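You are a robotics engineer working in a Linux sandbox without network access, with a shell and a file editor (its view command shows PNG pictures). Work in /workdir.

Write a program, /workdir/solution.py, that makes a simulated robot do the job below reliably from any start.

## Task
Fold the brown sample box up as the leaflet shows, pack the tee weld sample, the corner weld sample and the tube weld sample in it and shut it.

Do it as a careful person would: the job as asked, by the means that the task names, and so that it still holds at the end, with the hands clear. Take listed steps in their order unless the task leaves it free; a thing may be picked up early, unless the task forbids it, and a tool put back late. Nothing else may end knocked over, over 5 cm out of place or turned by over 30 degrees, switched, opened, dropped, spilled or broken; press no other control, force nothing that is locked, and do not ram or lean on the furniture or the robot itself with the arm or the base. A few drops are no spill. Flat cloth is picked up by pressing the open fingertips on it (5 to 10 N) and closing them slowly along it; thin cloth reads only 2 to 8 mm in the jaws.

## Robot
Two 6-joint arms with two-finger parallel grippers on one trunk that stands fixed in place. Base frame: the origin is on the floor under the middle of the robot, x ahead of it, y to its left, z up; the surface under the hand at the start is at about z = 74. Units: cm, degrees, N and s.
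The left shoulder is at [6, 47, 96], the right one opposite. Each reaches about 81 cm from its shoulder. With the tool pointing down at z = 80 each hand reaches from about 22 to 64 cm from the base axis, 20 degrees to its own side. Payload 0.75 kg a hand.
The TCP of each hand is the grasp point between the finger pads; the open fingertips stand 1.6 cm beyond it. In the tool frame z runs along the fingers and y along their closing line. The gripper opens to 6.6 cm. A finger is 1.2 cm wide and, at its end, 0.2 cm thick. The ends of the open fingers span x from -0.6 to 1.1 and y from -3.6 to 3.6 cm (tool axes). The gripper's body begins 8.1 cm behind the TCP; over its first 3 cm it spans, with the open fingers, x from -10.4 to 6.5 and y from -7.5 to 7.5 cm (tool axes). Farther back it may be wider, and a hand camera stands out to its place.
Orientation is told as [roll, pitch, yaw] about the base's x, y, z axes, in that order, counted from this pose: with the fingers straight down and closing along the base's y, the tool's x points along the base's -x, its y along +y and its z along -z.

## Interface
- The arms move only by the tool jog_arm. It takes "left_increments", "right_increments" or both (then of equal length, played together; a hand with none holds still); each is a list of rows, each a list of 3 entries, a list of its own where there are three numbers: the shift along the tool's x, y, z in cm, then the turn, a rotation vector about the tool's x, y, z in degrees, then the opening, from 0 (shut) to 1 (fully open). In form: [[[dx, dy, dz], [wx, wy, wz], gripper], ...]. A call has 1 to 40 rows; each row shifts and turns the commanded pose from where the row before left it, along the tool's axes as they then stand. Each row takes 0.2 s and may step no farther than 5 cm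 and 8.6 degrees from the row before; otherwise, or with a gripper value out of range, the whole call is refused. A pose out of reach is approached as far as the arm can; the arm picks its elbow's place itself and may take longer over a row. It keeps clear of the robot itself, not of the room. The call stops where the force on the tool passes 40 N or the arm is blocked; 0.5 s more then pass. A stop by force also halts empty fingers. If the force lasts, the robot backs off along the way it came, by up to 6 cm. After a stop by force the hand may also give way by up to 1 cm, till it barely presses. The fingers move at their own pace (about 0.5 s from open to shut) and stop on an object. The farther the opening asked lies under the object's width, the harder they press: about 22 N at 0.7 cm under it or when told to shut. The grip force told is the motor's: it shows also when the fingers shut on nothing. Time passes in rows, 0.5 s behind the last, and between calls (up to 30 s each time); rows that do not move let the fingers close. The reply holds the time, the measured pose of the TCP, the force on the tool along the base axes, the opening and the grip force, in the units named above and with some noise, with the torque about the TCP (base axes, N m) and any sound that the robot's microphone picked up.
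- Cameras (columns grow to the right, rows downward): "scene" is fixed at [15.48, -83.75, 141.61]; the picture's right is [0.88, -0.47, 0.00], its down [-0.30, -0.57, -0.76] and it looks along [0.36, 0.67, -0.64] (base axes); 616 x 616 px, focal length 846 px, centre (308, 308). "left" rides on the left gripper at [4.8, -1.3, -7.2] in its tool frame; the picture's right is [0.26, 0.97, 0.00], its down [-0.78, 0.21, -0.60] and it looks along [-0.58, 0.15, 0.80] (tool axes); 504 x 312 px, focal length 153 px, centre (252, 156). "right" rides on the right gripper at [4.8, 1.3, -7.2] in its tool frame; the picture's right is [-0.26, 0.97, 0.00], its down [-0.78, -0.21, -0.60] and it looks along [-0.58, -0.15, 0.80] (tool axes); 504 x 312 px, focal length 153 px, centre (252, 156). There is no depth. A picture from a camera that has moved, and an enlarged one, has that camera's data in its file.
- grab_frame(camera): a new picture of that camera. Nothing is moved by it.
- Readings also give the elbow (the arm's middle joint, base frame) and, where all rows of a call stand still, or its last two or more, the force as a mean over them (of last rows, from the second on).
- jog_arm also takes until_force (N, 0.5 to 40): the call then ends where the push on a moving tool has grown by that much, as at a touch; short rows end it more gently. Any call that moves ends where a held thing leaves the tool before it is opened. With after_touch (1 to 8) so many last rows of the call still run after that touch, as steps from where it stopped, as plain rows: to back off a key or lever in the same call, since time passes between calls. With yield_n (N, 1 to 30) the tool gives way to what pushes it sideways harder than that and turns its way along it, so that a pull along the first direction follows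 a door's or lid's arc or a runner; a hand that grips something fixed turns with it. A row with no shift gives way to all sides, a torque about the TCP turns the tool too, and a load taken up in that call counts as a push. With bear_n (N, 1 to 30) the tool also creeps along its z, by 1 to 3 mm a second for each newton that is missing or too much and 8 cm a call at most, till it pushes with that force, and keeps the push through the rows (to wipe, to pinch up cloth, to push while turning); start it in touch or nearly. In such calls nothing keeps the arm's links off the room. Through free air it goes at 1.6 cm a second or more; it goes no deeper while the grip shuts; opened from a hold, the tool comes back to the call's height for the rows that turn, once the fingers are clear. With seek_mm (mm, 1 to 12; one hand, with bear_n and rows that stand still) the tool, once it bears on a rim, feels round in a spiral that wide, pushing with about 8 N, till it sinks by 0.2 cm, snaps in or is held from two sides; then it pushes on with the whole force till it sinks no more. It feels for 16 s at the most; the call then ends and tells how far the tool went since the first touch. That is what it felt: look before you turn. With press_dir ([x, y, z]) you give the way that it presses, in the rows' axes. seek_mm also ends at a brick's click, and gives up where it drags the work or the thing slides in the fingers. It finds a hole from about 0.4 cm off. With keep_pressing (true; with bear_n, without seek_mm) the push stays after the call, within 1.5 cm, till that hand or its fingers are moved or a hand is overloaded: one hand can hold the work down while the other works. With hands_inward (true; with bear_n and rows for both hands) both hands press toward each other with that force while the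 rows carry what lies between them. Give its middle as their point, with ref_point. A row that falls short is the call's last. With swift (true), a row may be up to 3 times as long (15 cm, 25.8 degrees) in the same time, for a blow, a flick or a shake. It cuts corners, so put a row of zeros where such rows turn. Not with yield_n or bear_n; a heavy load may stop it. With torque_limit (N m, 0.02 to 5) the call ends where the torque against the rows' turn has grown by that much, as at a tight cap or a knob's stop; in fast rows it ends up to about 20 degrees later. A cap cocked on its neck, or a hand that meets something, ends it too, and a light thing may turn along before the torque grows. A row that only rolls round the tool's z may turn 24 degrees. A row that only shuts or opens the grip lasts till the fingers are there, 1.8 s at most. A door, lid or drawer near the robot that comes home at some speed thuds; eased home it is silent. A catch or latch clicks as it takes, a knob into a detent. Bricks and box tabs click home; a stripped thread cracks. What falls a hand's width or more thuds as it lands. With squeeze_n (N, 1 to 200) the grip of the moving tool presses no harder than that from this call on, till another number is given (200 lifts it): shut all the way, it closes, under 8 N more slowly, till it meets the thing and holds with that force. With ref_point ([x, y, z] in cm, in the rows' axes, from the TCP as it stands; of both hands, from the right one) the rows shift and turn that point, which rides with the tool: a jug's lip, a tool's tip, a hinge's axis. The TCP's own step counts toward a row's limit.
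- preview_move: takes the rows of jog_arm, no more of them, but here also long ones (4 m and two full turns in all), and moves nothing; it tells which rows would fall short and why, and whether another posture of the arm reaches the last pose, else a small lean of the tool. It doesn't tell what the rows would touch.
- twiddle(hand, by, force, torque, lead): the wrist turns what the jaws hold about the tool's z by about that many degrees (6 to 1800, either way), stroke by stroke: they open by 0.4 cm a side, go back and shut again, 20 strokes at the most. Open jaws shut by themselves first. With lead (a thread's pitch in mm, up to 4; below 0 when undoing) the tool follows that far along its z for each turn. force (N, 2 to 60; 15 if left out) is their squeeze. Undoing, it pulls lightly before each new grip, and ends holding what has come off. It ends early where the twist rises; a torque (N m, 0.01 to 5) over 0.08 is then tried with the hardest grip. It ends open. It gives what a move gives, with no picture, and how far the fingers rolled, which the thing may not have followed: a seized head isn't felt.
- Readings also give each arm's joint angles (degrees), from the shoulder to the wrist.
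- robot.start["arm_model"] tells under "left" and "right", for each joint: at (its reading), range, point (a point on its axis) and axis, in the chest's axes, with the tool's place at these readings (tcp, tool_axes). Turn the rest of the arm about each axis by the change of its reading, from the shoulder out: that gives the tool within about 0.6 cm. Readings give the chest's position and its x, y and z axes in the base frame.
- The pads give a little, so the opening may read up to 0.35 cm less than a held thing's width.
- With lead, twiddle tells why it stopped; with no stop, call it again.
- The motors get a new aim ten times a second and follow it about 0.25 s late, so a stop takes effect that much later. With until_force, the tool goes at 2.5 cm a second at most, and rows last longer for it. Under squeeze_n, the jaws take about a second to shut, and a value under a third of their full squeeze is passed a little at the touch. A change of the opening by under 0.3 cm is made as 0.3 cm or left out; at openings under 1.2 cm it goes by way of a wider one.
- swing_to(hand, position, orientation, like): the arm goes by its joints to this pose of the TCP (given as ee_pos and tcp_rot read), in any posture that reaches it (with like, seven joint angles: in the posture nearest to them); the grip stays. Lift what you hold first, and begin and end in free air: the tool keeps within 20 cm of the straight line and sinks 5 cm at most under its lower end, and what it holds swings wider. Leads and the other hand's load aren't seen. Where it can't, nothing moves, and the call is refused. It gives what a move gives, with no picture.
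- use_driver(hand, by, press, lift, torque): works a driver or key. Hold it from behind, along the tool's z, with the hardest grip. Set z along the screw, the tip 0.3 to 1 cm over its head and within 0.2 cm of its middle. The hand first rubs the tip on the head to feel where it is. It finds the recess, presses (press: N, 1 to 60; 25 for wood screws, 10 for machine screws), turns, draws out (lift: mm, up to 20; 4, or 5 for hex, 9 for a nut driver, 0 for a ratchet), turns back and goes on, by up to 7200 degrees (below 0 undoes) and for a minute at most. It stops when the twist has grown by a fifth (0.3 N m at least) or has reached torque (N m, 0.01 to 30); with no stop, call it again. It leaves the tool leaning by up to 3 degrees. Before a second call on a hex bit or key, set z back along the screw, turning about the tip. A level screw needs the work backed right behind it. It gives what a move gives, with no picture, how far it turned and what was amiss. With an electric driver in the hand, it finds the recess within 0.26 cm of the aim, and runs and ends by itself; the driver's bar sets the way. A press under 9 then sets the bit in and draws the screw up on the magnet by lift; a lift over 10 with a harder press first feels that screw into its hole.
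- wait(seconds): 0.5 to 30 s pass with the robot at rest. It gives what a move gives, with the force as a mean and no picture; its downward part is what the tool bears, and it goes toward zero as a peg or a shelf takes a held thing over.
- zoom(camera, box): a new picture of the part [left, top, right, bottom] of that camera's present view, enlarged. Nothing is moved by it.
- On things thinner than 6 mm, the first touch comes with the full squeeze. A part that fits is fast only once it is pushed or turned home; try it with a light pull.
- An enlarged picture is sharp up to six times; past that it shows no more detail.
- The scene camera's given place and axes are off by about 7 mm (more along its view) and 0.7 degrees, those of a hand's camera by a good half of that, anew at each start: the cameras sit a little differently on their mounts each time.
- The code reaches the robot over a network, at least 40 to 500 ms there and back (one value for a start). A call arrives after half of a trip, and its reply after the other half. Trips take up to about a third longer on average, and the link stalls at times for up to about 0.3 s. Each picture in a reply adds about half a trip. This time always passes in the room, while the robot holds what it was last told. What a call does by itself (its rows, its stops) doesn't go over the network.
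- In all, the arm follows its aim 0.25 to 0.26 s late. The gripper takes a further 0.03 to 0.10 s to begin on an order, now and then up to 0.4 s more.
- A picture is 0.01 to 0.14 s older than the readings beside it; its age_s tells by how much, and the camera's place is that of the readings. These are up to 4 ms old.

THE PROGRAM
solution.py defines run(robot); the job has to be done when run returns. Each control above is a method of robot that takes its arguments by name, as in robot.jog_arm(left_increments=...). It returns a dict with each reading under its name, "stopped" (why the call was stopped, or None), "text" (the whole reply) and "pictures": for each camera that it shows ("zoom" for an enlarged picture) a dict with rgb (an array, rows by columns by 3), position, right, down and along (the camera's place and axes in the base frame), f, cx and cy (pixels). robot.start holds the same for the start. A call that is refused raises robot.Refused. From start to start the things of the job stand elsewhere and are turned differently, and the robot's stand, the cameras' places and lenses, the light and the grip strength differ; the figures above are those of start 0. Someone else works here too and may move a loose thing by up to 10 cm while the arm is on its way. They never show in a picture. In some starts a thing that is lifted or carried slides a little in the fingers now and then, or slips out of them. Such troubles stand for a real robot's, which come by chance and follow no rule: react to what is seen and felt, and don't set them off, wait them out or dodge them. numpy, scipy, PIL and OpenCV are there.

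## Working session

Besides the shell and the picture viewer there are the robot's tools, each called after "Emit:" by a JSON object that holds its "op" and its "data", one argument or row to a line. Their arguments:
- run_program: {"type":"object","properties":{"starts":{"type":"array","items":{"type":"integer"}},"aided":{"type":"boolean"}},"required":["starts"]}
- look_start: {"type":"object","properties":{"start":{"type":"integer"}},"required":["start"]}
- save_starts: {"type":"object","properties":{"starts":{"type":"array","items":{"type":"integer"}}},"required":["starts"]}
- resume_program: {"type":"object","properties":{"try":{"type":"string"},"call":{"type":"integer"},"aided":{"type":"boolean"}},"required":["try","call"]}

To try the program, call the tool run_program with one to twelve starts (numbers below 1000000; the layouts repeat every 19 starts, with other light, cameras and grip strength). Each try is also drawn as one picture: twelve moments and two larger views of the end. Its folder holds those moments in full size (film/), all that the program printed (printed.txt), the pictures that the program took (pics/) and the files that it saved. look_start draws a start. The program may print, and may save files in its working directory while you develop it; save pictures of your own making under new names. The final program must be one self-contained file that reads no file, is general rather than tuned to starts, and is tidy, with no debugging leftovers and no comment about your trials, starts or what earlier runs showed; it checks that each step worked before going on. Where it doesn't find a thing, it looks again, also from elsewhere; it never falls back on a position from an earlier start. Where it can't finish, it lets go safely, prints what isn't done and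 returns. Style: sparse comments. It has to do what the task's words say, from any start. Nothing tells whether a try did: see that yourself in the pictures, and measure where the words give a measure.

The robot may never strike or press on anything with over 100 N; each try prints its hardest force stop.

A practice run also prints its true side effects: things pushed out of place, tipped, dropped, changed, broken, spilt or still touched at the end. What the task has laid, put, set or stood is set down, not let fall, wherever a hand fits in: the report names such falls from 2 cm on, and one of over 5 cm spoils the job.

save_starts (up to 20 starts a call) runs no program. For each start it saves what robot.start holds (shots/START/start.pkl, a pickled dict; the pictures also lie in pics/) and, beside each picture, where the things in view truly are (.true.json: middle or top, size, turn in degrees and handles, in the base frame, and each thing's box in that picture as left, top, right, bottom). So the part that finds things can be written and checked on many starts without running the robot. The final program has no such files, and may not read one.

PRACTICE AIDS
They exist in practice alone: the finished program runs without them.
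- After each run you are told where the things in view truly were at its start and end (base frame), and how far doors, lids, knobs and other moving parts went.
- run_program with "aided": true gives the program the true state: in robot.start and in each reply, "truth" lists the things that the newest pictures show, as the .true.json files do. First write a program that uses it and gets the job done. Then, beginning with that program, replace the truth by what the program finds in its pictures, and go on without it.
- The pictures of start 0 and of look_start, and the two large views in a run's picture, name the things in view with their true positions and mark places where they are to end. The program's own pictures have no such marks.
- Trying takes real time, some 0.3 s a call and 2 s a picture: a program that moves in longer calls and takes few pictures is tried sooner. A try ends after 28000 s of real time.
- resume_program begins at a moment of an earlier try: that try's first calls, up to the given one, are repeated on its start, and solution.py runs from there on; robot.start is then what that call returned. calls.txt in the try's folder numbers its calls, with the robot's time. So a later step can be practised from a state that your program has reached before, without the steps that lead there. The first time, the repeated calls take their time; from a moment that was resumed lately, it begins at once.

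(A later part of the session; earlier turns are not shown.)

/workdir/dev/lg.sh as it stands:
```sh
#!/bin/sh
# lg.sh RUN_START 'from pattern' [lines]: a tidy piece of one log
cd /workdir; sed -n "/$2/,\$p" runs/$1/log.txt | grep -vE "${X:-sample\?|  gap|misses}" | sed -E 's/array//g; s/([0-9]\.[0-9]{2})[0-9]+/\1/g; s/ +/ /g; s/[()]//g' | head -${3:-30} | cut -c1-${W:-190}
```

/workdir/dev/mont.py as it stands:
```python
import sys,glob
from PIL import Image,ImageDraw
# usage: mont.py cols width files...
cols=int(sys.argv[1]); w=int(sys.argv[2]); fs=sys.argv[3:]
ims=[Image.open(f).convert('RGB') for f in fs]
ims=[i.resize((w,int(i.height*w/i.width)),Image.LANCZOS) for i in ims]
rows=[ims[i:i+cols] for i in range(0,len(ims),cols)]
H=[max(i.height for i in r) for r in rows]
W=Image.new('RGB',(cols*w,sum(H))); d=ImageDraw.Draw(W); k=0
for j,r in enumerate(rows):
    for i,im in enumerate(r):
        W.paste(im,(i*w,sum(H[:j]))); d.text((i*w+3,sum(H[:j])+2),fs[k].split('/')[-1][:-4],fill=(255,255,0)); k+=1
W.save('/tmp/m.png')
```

```bash
cd /workdir && for s in 37 105; do echo "== $s"; grep -E "^place (front|roll)" runs/094_start$s/log.txt | cut -c1-80;  X='sample\?|  gap|misses|drag' W=150 dev/lg.sh 094_start$s 'STEP raise the front wall 0' 18 | sed -E 's/(lbe|rbe|lfe|rfe|ls|rs)=\S+ //g'; done; echo == 26; W=170 dev/lg.sh 094_start26 'CHECKPOINT carried' 40
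```

```text
== 37
place front ((0.3590694526505731), array([ 43.5,   7. , -72. ]))
place roll ((1.38987932000709), array([ 43.5,   4. , -72. ]))
STEP raise the front wall 0
share 2.53, 'right', Plane2.0, -1, -20,, 2, 4, 40, 60, 225
 look #292 t=411 339/0 [ 43.6 6.8 -70.1] err[-0.7 -0.2 -0.1]
table 0.16 0.65 edge [8.11 0.16]
 snap #300 t=427 lifted [ 44. 7.8 -70.1] err[-0.8 -0. -0.1]
 look #304 t=429 292/2 [ 44.2 7.7 -69.6] err[-0.6 -0.1 0.4]
STEP raise the front wall 1
share 2.43, 'right', Plane2.0, -1, -20,, 2, 4, 40, 60, 225
 look #308 t=431 305/1 fw=1/0 [ 44.2 7.6 -69.5] err[-0.6 -0.2 0.5]
table 0.41 0.65 edge [5.57 0.47]
 snap #314 t=443 lifted fw=1/-0 [ 44.2 7.7 -69.5] err[-0.6 -0.2 0.5]
 look #318 t=445 289/2 wt=2/-0 [ 44.2 7.7 -69.5] err[-0.6 -0.2 0.5]
STEP raise the front wall 2
share 2.42, 'right', Plane2.0, -1, -20,, 2, 4, 40, 60, 225
 look #322 t=446 310/2 fw=1/-0 wt=2/-0 [ 44.1 7.7 -69.5] err[-0.7 -0.2 0.5]
table 0.18 0.65 edge [8.31 0.16]
 snap #328 t=458 lifted fw=1/0 wt=2/-0 [ 44.6 8.2 -69.5] err[-0.7 -0.1 -0.5]
 look #332 t=461 301/2 wt=2/-0 iw=-2/-0 [ 44.6 8.2 -69.1] err[-0.7 -0.1 -0.1]
== 105
place front ((0.7720101044090513), array([ 45. ,   5.5, -78. ]))
place roll ((1.3924323559801717), array([ 45. ,   5.5, -84. ]))
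STEP raise the front wall 0
share 1.60, 'right', Plane2.0, 1, -20,, -5, 3, 12, 90, 45
 look #222 t=409 371/37 [ 44.9 5.1 -76.5] err[0.2 0.2 0.5]
table 0.1 0.65 edge [7.98 0.1 ]
 snap #230 t=429 lifted [ 45.3 5.8 -76.5] err[-0.4 0.4 -3.5]
 look #234 t=432 316/25 fw=-1/-0 wt=4/0 iw=-1/0 [ 45.8 5.6 -72. ] err[0.1 0.2 1. ]
STEP raise the front wall 1
share 1.70, 'right', Plane2.0, 1, -20,, -5, 3, 12, 90, 45
 look #238 t=435 355/23 wt=3/0 iw=-2/0 [ 45.8 5.6 -72. ] err[0.1 0.2 1. ]
table 0.12 0.65 edge [8.01 0.12]
 snap #244 t=450 lifted wt=3/0 iw=-2/0 [ 46.2 6.1 -72. ] err[-0.3 0.3 -4. ]
 look #248 t=454 339/11 wt=5/0 iw=-5/0 [ 46.6 6. -67.7] err[0.1 0.2 0.3]
 look #253 t=462 410/3 wt=5/0 iw=-4/0 [ 46.7 6.1 -67.7] err[0.2 0.3 0.3]
 look #263 t=477 434/4 wt=5/0 iw=-4/0 [ 45.8 5.7 -74.7] err[0.2 0.4 0.3]
STEP raise the front wall 2
share 1.62, 'right', Plane2.0, -1, -10,, -5, 3, 12, 90, 180
 look #267 t=484 323/4 wt=5/0 iw=-4/0 [ 45.8 5.6 -74.6] err[0.2 0.3 0.4]
table 0.07 0.65 edge [7.9 0.06]
== 26
CHECKPOINT carried #440 t=614 real 551
STEP pack the tee sample 0
transfer tee 'left', -5, 0.3, 270, [13.8, 24, 13.8, 7, 9, 0.5], 0, -28, 0
 spotted #444 t=620 tee [35. 27.4 -2. ] err[ 1. -0.2 -1. ]
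 SOUND heard: thud
 spotted #454 t=641 tee [31.7 2.5 56. ] err[ 0.9 -0.2 179. ]
STEP pack the corner sample 0
transfer corner 'left', 1.00, 25.65, -110.44, [], 0, -20, 9
 spotted #458 t=648 corner [ 63.3 20.5 216. ] err[ 1.1 -0.5 359. ]
 spotted #467 t=662 corner [50.1 19.8 32. ] err[ 1. -0.5 179. ]
STEP pack the corner sample 1
transfer corner 'left', -4.54, 24.97, 65.55, [], 180, 0, 0
 spotted #471 t=666 corner [ 50. 19.9 212. ] err[ 0.9 -0.4 359. ]
STEP pack the corner sample 2
transfer corner 'left', 1.00, 25.65, -114.44, [], 0, 0, 0
 spotted #475 t=672 corner [ 50.1 19.9 214. ] err[ 1. -0.4 361. ]
 spotted #484 t=685 corner [50.1 19.8 32. ] err[ 1. -0.6 180. ]
STEP pack the corner sample 3
transfer corner 'left', 1.00, 25.65, 65.55, [], 180, 0, 0
 spotted #488 t=690 corner [ 50.1 20. 212. ] err[ 1. -0.4 360. ]
STEP pack the corner sample 4
transfer corner 'left', -4.54, 24.97, -114.44, [], 0, 0, 0
 spotted #492 t=696 corner [ 50.1 20. 212. ] err[ 1. -0.4 360. ]
 STOP 495 stopped in row 3 left hand: the held thing left the tool; the commanded pose is now the measured one
TROUBLE pack the corner sample a hand was stopped: stopped in row 3 left hand: the held thing left the tool; the commanded pose is now the measured one
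 snap #496 t=702 bw=39 lw=104 rw=100 fl=69 [ 35. -0.8 -33.6] err[12.9 10.6 85.4] TILT 44
 look #501 t=707 0/822 bw=39 lw=104 rw=100 fl=69 [ 35. -0.8 -33.6] err[12.9 10.6 85.4] TILT 44
 look #501 t=707 WIDE 0/273 bw=39 lw=104 rw=100 fl=69 [21. 0.2 6.4] err[ -1.1 11.6 125.4] TILT 44
TROUBLE in recovery the box is not to be seen as it should be
 look #504 t=707 0/824 bw=39 lw=104 rw=100 fl=69 [ 35. -0.8 -33.6] err[12.9 10.6 85.4] TILT 44
 look #504 t=707 WIDE 0/274 bw=39 lw=104 rw=100 fl=69 [21. -0.8 6.4] err[ -1.1 10.6 125.4] TILT 44
TROUBLE pack the corner sample the box is not to be seen as it should be
 snap #505 t=707 bw=39 lw=104 rw=100 fl=69 [ 35. -0.8 -33.6] err[12.9 10.6 85.4] TILT 44
 look #509 t=711 0/801 bw=39 lw=104 rw=100 fl=69 [ 35. -0.8 -33.6] err[12.9 10.6 85.4] TILT 44
 look #509 t=711 WIDE 0/277 bw=39 lw=104 rw=100 fl=69 [21. -0.8 6.4] err[ -1.1 10.6 125.4] TILT 44
TROUBLE in recovery the box is not to be seen as it should be
 look #512 t=711 0/803 bw=39 lw=104 rw=100 fl=69 [ 35. -0.8 -33.6] err[12.9 10.6 85.4] TILT 44
 look #512 t=711 WIDE 0/271 bw=39 lw=104 rw=100 fl=69 [21. 1.2 6.4] err[ -1.1 12.6 125.4] TILT 44
TROUBLE pack the corner sample the box is not to be seen as it should be
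 snap #513 t=711 bw=39 lw=104 rw=100 fl=69 [ 35. -0.8 -33.6] err[12.9 10.6 85.4] TILT 44
```

```bash
cd /workdir && cat src/h_pack.py; sed -n 438,456p runs/094_start26/calls.txt | tr '\n' ';'; W=170 dev/lg.sh 094_start26 'CHECKPOINT fold_leaves' 12; ls runs/094_start26/film runs/094_start26/pics | grep -E "png" | tail -48 | tr '\n' ' '
```

```text
# ---------------------------------------------------------------- the samples

SLOTS = {'tee': (-5, 0.3), 'corner': (0, 0.3), 'tube': (5, 0.3)}
JAWS = {'tee': (0.1, 2.4), 'corner': (0.1, 2.4), 'tube': (1.8, 4.6)}
GRIP_TILTS = [(a, 0) for a in (0, 15, -15, 28, -28, 40, -40)] + list(product((0, 20, -20), (9, -9)))
DETOURS = [[]] + [[(x * s, y) for x, y in stops[first:]] for s in SIDES for first in (0, 1)
                  for stops in ([(13.8, 24), (13.8, 7), (9, 0.5)], [(19, 18), (19, 0)])]


class Packer(Lidder):
    def carry_line(self, name, goal, via):
        """The places (x, y, yaw), in the box's axes, by which a sample gets to a goal."""
        start = vec(*self.box.local((*self.samples[name][:2], TABLE))[:2], wrap(self.samples[name][2] - self.box.place[2]))
        stops, t = np.array([start[:2], *via, goal[:2]]), np.linspace(0, 1, 12)
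        along = np.r_[0, np.cumsum(length(np.diff(stops, axis=0)) + 0.01)]
        return np.stack([*(np.interp(t * along[-1], along, c) for c in stops.T), start[2] + (goal[2] - start[2]) * t], 1)

    def transfer_way(self, name, course, turned, tilt):
        """The jaws take a sample by its upright part and carry it low, round the lid and over the wall."""
        R, way = tool(turned) @ ry(tilt[0]) @ rx(tilt[1]), []
        low, line = 0.85 + lowest(R), self.carry_line(name, *course)
        for (x, y, _), A in zip(line, rz(line[:, 2])):
            high = 5 if self.locked and abs(x) < 20 and abs(y) < 17 else 2.8
            way.append((vec(x, y, low + high) + A[:, 1] * SAMPLES[name][2], A @ R, 0, NO_PUSH))
        first, last = ((vec(*p[:2], low), R, JAWS[name][1] / SPAN, NO_PUSH) for p, R, _, _ in (way[0], way[-1]))
        return [(first[0] + UP * 7, *first[1:]), first, *way, last]

    def plan_transfer(self, name, goals, vias):
        def clear(course):
            load = np.array([(*self.box.world((x, y, 5.8)), 4) for x, y, _ in self.carry_line(name, *course)])
            return self.inland(load).min() > min(2, *self.inland(load[[0, -1]])) - 0.5 and apart(load[1:], np.r_[lid, self.leaflet]) > 0

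        best, walls, lid = (-np.inf, None), self.card_balls(above=1), self.card_balls(above=4.6)
        courses = list(filter(clear, product(goals, vias)))
        if not courses:
            return None
        ways = Ways(partial(self.transfer_way, name), lambda course, turned, tilt: abs(tilt[0]) / 14 + abs(tilt[1]) / 8 + len(course[1]) / 6,
                    courses, range(0, 360, 45 if name == 'tube' else 180), GRIP_TILTS)
        ways.cost += length(np.diff(ways.p, axis=1)).sum(1) / 40 + length(np.diff(ways.R[..., 0], axis=1)).sum(1) / 5
        for hand in HANDS:
            other = self.rig[OTHER[hand]]
            idle = other.balls(other.solve(*self.aside(other.name)[:2]), 1)
            kinds, bodies, margins = self.postures(hand, ways)
            scores = np.minimum(margins, 3) - ways.cost[kinds] - self.whim * self.rng.random(len(kinds))
            for i in np.argsort(-scores):
                balls = bodies[i, :, 0]
                if scores[i] > best[0] and min(apart(balls, lid).min(), apart(balls[:, 6:], walls).min(), apart(balls, idle).min() - 1) > 0:
                    best = (scores[i], (hand, ways.kinds[kinds[i]]))
        return best[1]

    def peer(self, hand, spot, askew):
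        """A hand's goal above a spot, its jaws turned as near as may be to a bearing."""
        ways = Ways(lambda facing, lean, towards: [(self.box.local(vec(*spot[:2], TABLE + 10)), self.box.axes.T @ tool(facing, lean, towards), 1, NO_PUSH)],
                    lambda facing, lean, towards: lean / 25 + abs(sin(facing - askew)) * 2, range(0, 360, 20), (0, 20, 40), range(0, 360, 45))
        kinds, bodies, margins = self.postures(hand, ways)
        if len(kinds):
            arm = self.rig[hand]
            turned = np.abs(arm.solve(self.box.world(ways.p[kinds, 0]), self.box.axes @ ways.R[kinds, 0]) - arm.q).max(1)
            margins = np.minimum(margins, apart(bodies[:, 0, 0], self.card_balls(above=1)))
            return ways.way(*ways.kinds[kinds[(np.minimum(margins, 3) - ways.cost[kinds] - turned / 200).argmax()]])[0]

    def search(self, name):
        """Looks for a sample round its last known place, then all over the table."""
        last = self.samples.pop(name, None)
        spots = [] if last is None else [last]
        for spot in spots + [(32, 25), (32, -25), (48, 18), (48, -18), (35, 0), (55, 0), (30, 42), (30, -42), (50, -38)]:
            hand, views = HANDS[int(spot[1] < 0)], []
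            for askew in (0, 90):
                goal = self.peer(hand, spot, askew)
                if goal:
                    self.hover(**{hand: (goal[0] + UP * 5, *goal[1:]), OTHER[hand]: self.local_aside(OTHER[hand])})
                    views.append(self.view(hand))
            if name in self.spot_samples(views + [self.view('scene')]):
                return
        raise Trouble('the %s sample is not to be found' % name)

    def transfer(self, name, choice):
        if not choice:
            raise Trouble('no hand can move the %s sample' % name)
        (hand, kind), expected = choice, self.samples[name]
        note('transfer', name, choice)
        arm, way = self.rig[hand], self.transfer_way(name, *kind)
        self.let_go()
        self.hover(**{hand: self.peer(hand, expected, expected[2] + 90) or way[0], OTHER[hand]: self.local_aside(OTHER[hand])})
        views = [self.view(hand)]
        self.hover(**{hand: (*way[0][:2], 0.8)})
        if name not in self.spot_samples(views + [self.view(hand)], expected):
            return self.search(name)
        place, period = self.samples[name], {'tee': 180, 'corner': 360, 'tube': 90}[name]
        place[2] -= period * np.round((place[2] - expected[2]) / period)
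        if Box(place).off(expected) > 4:
            return
        way, (x, y, yaw) = self.transfer_way(name, *kind), kind[0][0]
        self.go(**{hand: [(way[1][0] + UP * 3, *way[1][1:]), way[1]]}, free=True)
        self.go(**{hand: (None, None, 0)}, rest=3)
        self.rig.carrying = hand
        try:
            for leg, step in ((way[2], 1), (way[3:-1], 1.6), ((way[-1][0] + UP * 1.2,), 1), ((way[-1][0] + UP * 0.1 + UP * 0.2 * bool(self.locked),), 0.5)):
                note('  gap', arm.gap)
                if arm.gap < JAWS[name][0]:
                    raise Trouble('the %s sample is not in the jaws' % name)
                self.go(**{hand: leg}, step=step, free=step > 0.5)
        except Trouble:
            if arm.gap > JAWS[name][0]:
                k = 2 + np.argmin([length(point[0][:2] - self.tip(hand)[:2]) for point in way[2:-1]])
                self.go(**{hand: way[k:1:-1] + [(way[1][0] + UP * 0.1,)]}, step=1)
            self.samples[name] = vec(*arm.pose()[0][:2], place[2])
            raise
        self.rig.carrying = None
        self.samples[name] = vec(*self.box.world((x, y, 0))[:2], self.box.place[2] + yaw)
        self.go(**{hand: [(None, None, way[-1][2] * 0.85), (), (), (way[-1][0] + UP * 9,)]})
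        self.go(**{hand: (None, None, 0.8)})
        if name not in self.spot_samples([self.view(hand)], self.samples[name]):
            self.search(name)

    def packed(self, name):
        if name not in self.samples:
            return False
        x, y, yaw = self.samples[name]
        corners = self.box.local(vec(x, y, TABLE) + sample_parts(name)[0] @ rz(-yaw))
        return (np.abs(corners[:, :2] - (0, 0.2)) < (8.2, 4.2)).all()

    def plan_rest(self, name, swept, liking):
        """The way to the best liked of the free spots that lie clear of the card."""
        spots, yaw = GRID[::5, ::5].reshape(-1, 3), wrap(self.samples[name][2] - self.box.place[2])
        things = [(swept, 6.3), (self.leaflet, 9)] + [(place[None], 8) for other, place in self.samples.items() if other != name]
        reach = gap_to(np.array([arm.shoulder for arm in self.rig.arms.values()]), spots)
        slack = np.min([gap_to(points, spots) - gap for points, gap in things] + [self.inland(spots) - 4.5, spots[:, 0] - 24, reach - 22, 65 - reach], 0)
        costs = gap_to(liking[None], spots) - 5 * np.minimum(slack, 2) + 2 * np.maximum(reach - 56, 0)
        spots = spots[slack > 0][np.argsort(costs[slack > 0])]
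        for i in range(0, min(len(spots), 64), 8):
            choice = self.plan_transfer(name, [(*self.box.local(spot)[:2], yaw + twist) for spot in spots[i:i + 8] for twist in (0, 60, -60)], [[]])
            if choice:
                return choice

    def pack(self, name):
        """Takes a sample to its place in the box or, if no hand can do that, to a spot nearer to it."""
        if name not in self.samples:
            return self.search(name)
        goals = [(*SLOTS[name], yaw) for yaw in range(-270, 271, 90 if name == 'tube' else 180)]
        self.transfer(name, self.plan_transfer(name, goals, DETOURS) or self.plan_rest(name, self.box.spots(), self.box.origin))

    def in_the_way(self, name, swept):
        return name not in self.samples or gap_to(swept, self.samples[name]) < 5.5 - self.whim

    def park(self, name, swept):
        """Sets a sample down clear of where the card will be."""
        if name not in self.samples:
            return self.search(name)
        self.transfer(name, self.plan_rest(name, swept, self.samples[name]))

438 614.4 s grab_frame;439 614.5 s grab_frame;440 614.6 s grab_frame;441 617.6 s jog_arm;442 617.7 s grab_frame;443 619.8 s jog_arm;444 619.8 s grab_frame;445 622.5 s jog_arm;446 623.9 s jog_arm;447 625.1 s jog_arm;448 633.7 s jog_arm;449 635.2 s jog_arm;450 636.6 s jog_arm;451 637.6 s jog_arm;452 640.0 s jog_arm;453 641.3 s jog_arm;454 641.3 s grab_frame;455 646.1 s jog_arm;456 646.1 s grab_frame;CHECKPOINT fold_leaves #422 t=594 real 533
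STEP set the tray down 0
share 3.0, 'right', 0, 180, 10, 45, 120, 15, 70, 18
 look #426 t=598 354/6 rbe=114/92 bw=34/38 lw=103/97 rw=101/98 fl=71/63 base=35 [ 33.2 -7.8 -42.2] err[ 0.1 -0.9 -1.2] TILT 38
 look #430 t=603 273/5 rbe=114/92 bw=40/39 lw=104/97 rw=102/98 fl=70/63 [ 32.9 -8.1 -42.2] err[ 0.7 -0.2 -1.2]
STEP bring the box within reach 0
share 3.0, 'right', 0, -1, 0, 120, 15, 70, 18
 look #434 t=605 352/3 rbe=114/92 bw=40/39 lw=104/97 rw=101 fl=69/63 [ 32.9 -8.1 -42.1] err[ 0.7 -0.2 -1.1]
 look #440 t=614 415/6 rbe=114/92 bw=39 lw=104/97 rw=100/98 fl=69/63 [ 35. -0.8 -33.6] err[ 0.8 -0.1 -0.6]
CHECKPOINT carried #440 t=614 real 551
STEP pack the tee sample 0
transfer tee 'left', -5, 0.3, 270, [13.8, 24, 13.8, 7, 9, 0.5], 0, -28, 0
448_right.png 449_scene.png 451_left.png 452_right.png 453_scene.png 455_left.png 456_right.png 457_scene.png 459_left.png 460_right.png 461_scene.png 465_left.png 466_right.png 467_scene.png 469_left.png 471_left.png 481_left.png 483_left.png 486_left.png 495_left.png 497_left.png 499_left.png 501_left.png 503_left.png 513_left.png 515_left.png 517_left.png 519_left.png 521_left.png 525_zoom.png 528_left.png 529_right.png 530_scene.png 531_left.png 532_right.png 533_scene.png 534_zoom.png 536_left.png 537_right.png 538_scene.png 539_left.png 540_right.png 541_scene.png 542_zoom.png 544_left.png 545_right.png 546_scene.png 547_zoom.png 
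```

```bash
cd /workdir && P=runs/094_start26/pics; ls runs/094_start26/film | tr '\n' ' '; python3 dev/mont.py 3 520 $P/467_scene.png runs/094_start26/film/1[01]_*.png $P/469_left.png $P/471_left.png $P/481_left.png
```

```text
00_0s.png 01_85s.png 02_178s.png 03_307s.png 04_384s.png 05_441s.png 06_520s.png 07_561s.png 08_595s.png 09_615s.png 10_709s.png 11_717s.png 
```

View /tmp/m.png

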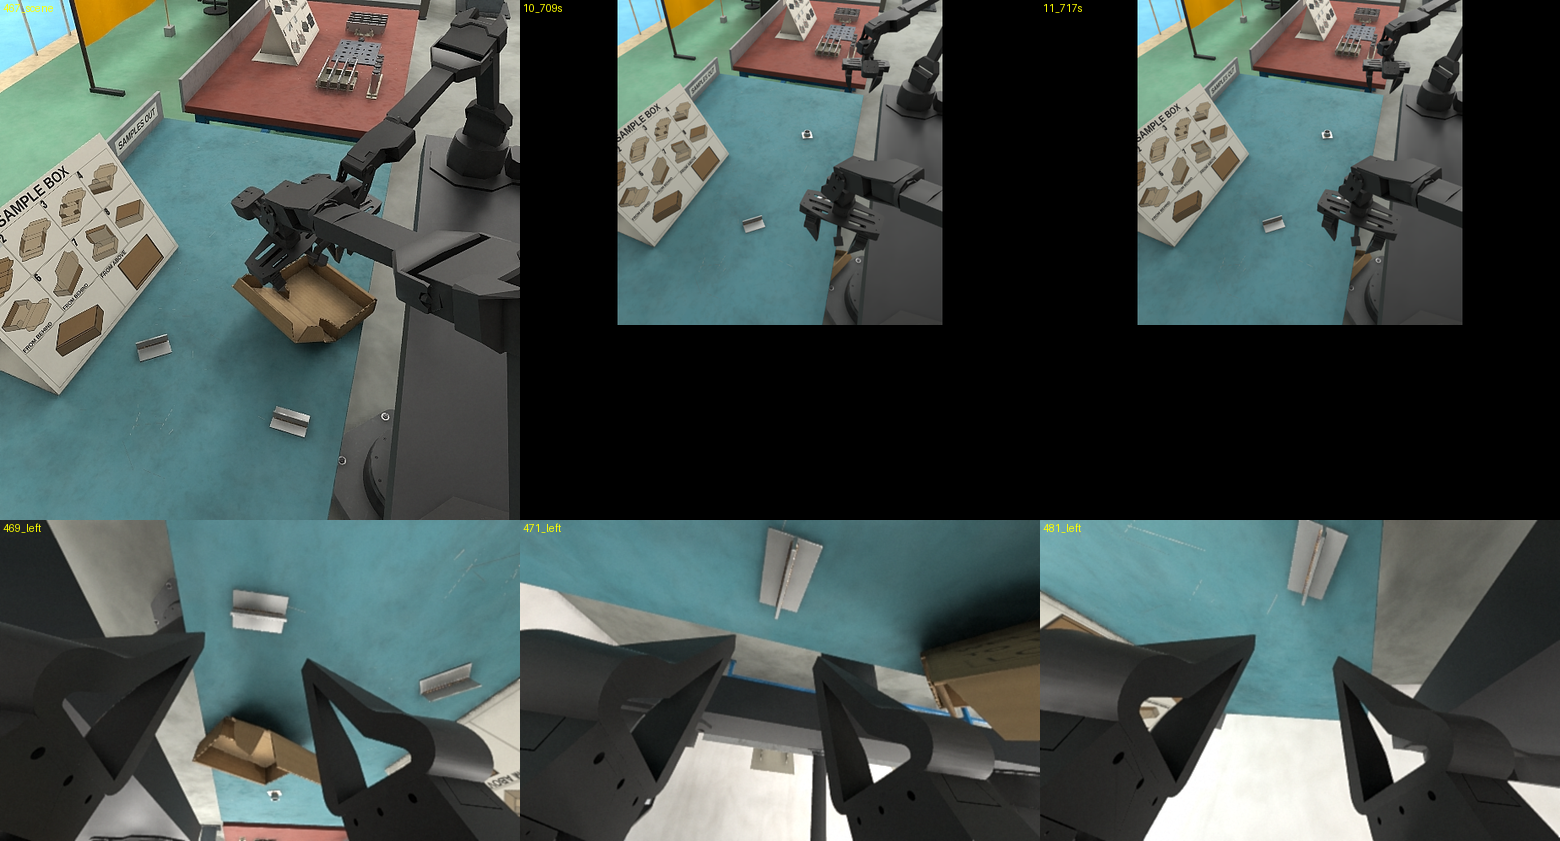

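```bash
cd /workdir; ls; ls dev; wc src/*.py
```

```text
__pycache__
dev
pics
runs
shots
solution.py
src
src_v1
src_v2
src_v3
src_v4
start0
base.py
blank.py
ck.py
dbg.py
e1.py
e10.py
e11.py
e2.py
e3.py
e4.py
e5.py
e6.py
e7.py
e8.py
e9.py
f1.py
f2.py
f3.py
f3_air.py
f4.py
f5.py
fake.py
g1.py
g_lid_air.py
geom.py
hulls.pkl
kin.py
last.sh
leaflets.pkl
lg.sh
lib.py
lib0.py
log.sh
lr.sh
mk.sh
mock.py
mont.py
outl.py
p.py
pnp.py
q1.py
rect.py
t1.py
t10.py
t11.py
t2.py
t3.py
t4.py
t5.py
t6.py
t7.py
t8.py
t9.py
top.py
u1.py
u2.py
u3.py
u4.py
u5.py
u6.py
u7.py
v1.py
v2.py
w1.py
w2.py
w3.py
w4.py
x1.py
x2.py
x3.py
x4.py
x5.py
x6.py
x7.py
y1.py
y2.py
y3.py
z1.py
z2.py
z3.py
z4.py
z5.py
z6.py
    85    224   1712 src/a_math.py
   223   1555  11756 src/b_arm.py
   114    667   5449 src/c_box.py
   346   2513  18754 src/d_sight.py
   396   2549  20796 src/e_job.py
   321   2477  18974 src/f_fold.py
   200   1554  11831 src/g_lid.py
   151   1099   9299 src/h_pack.py
   179    824   8285 src/i_all.py
  2015  13462 106856 total
```

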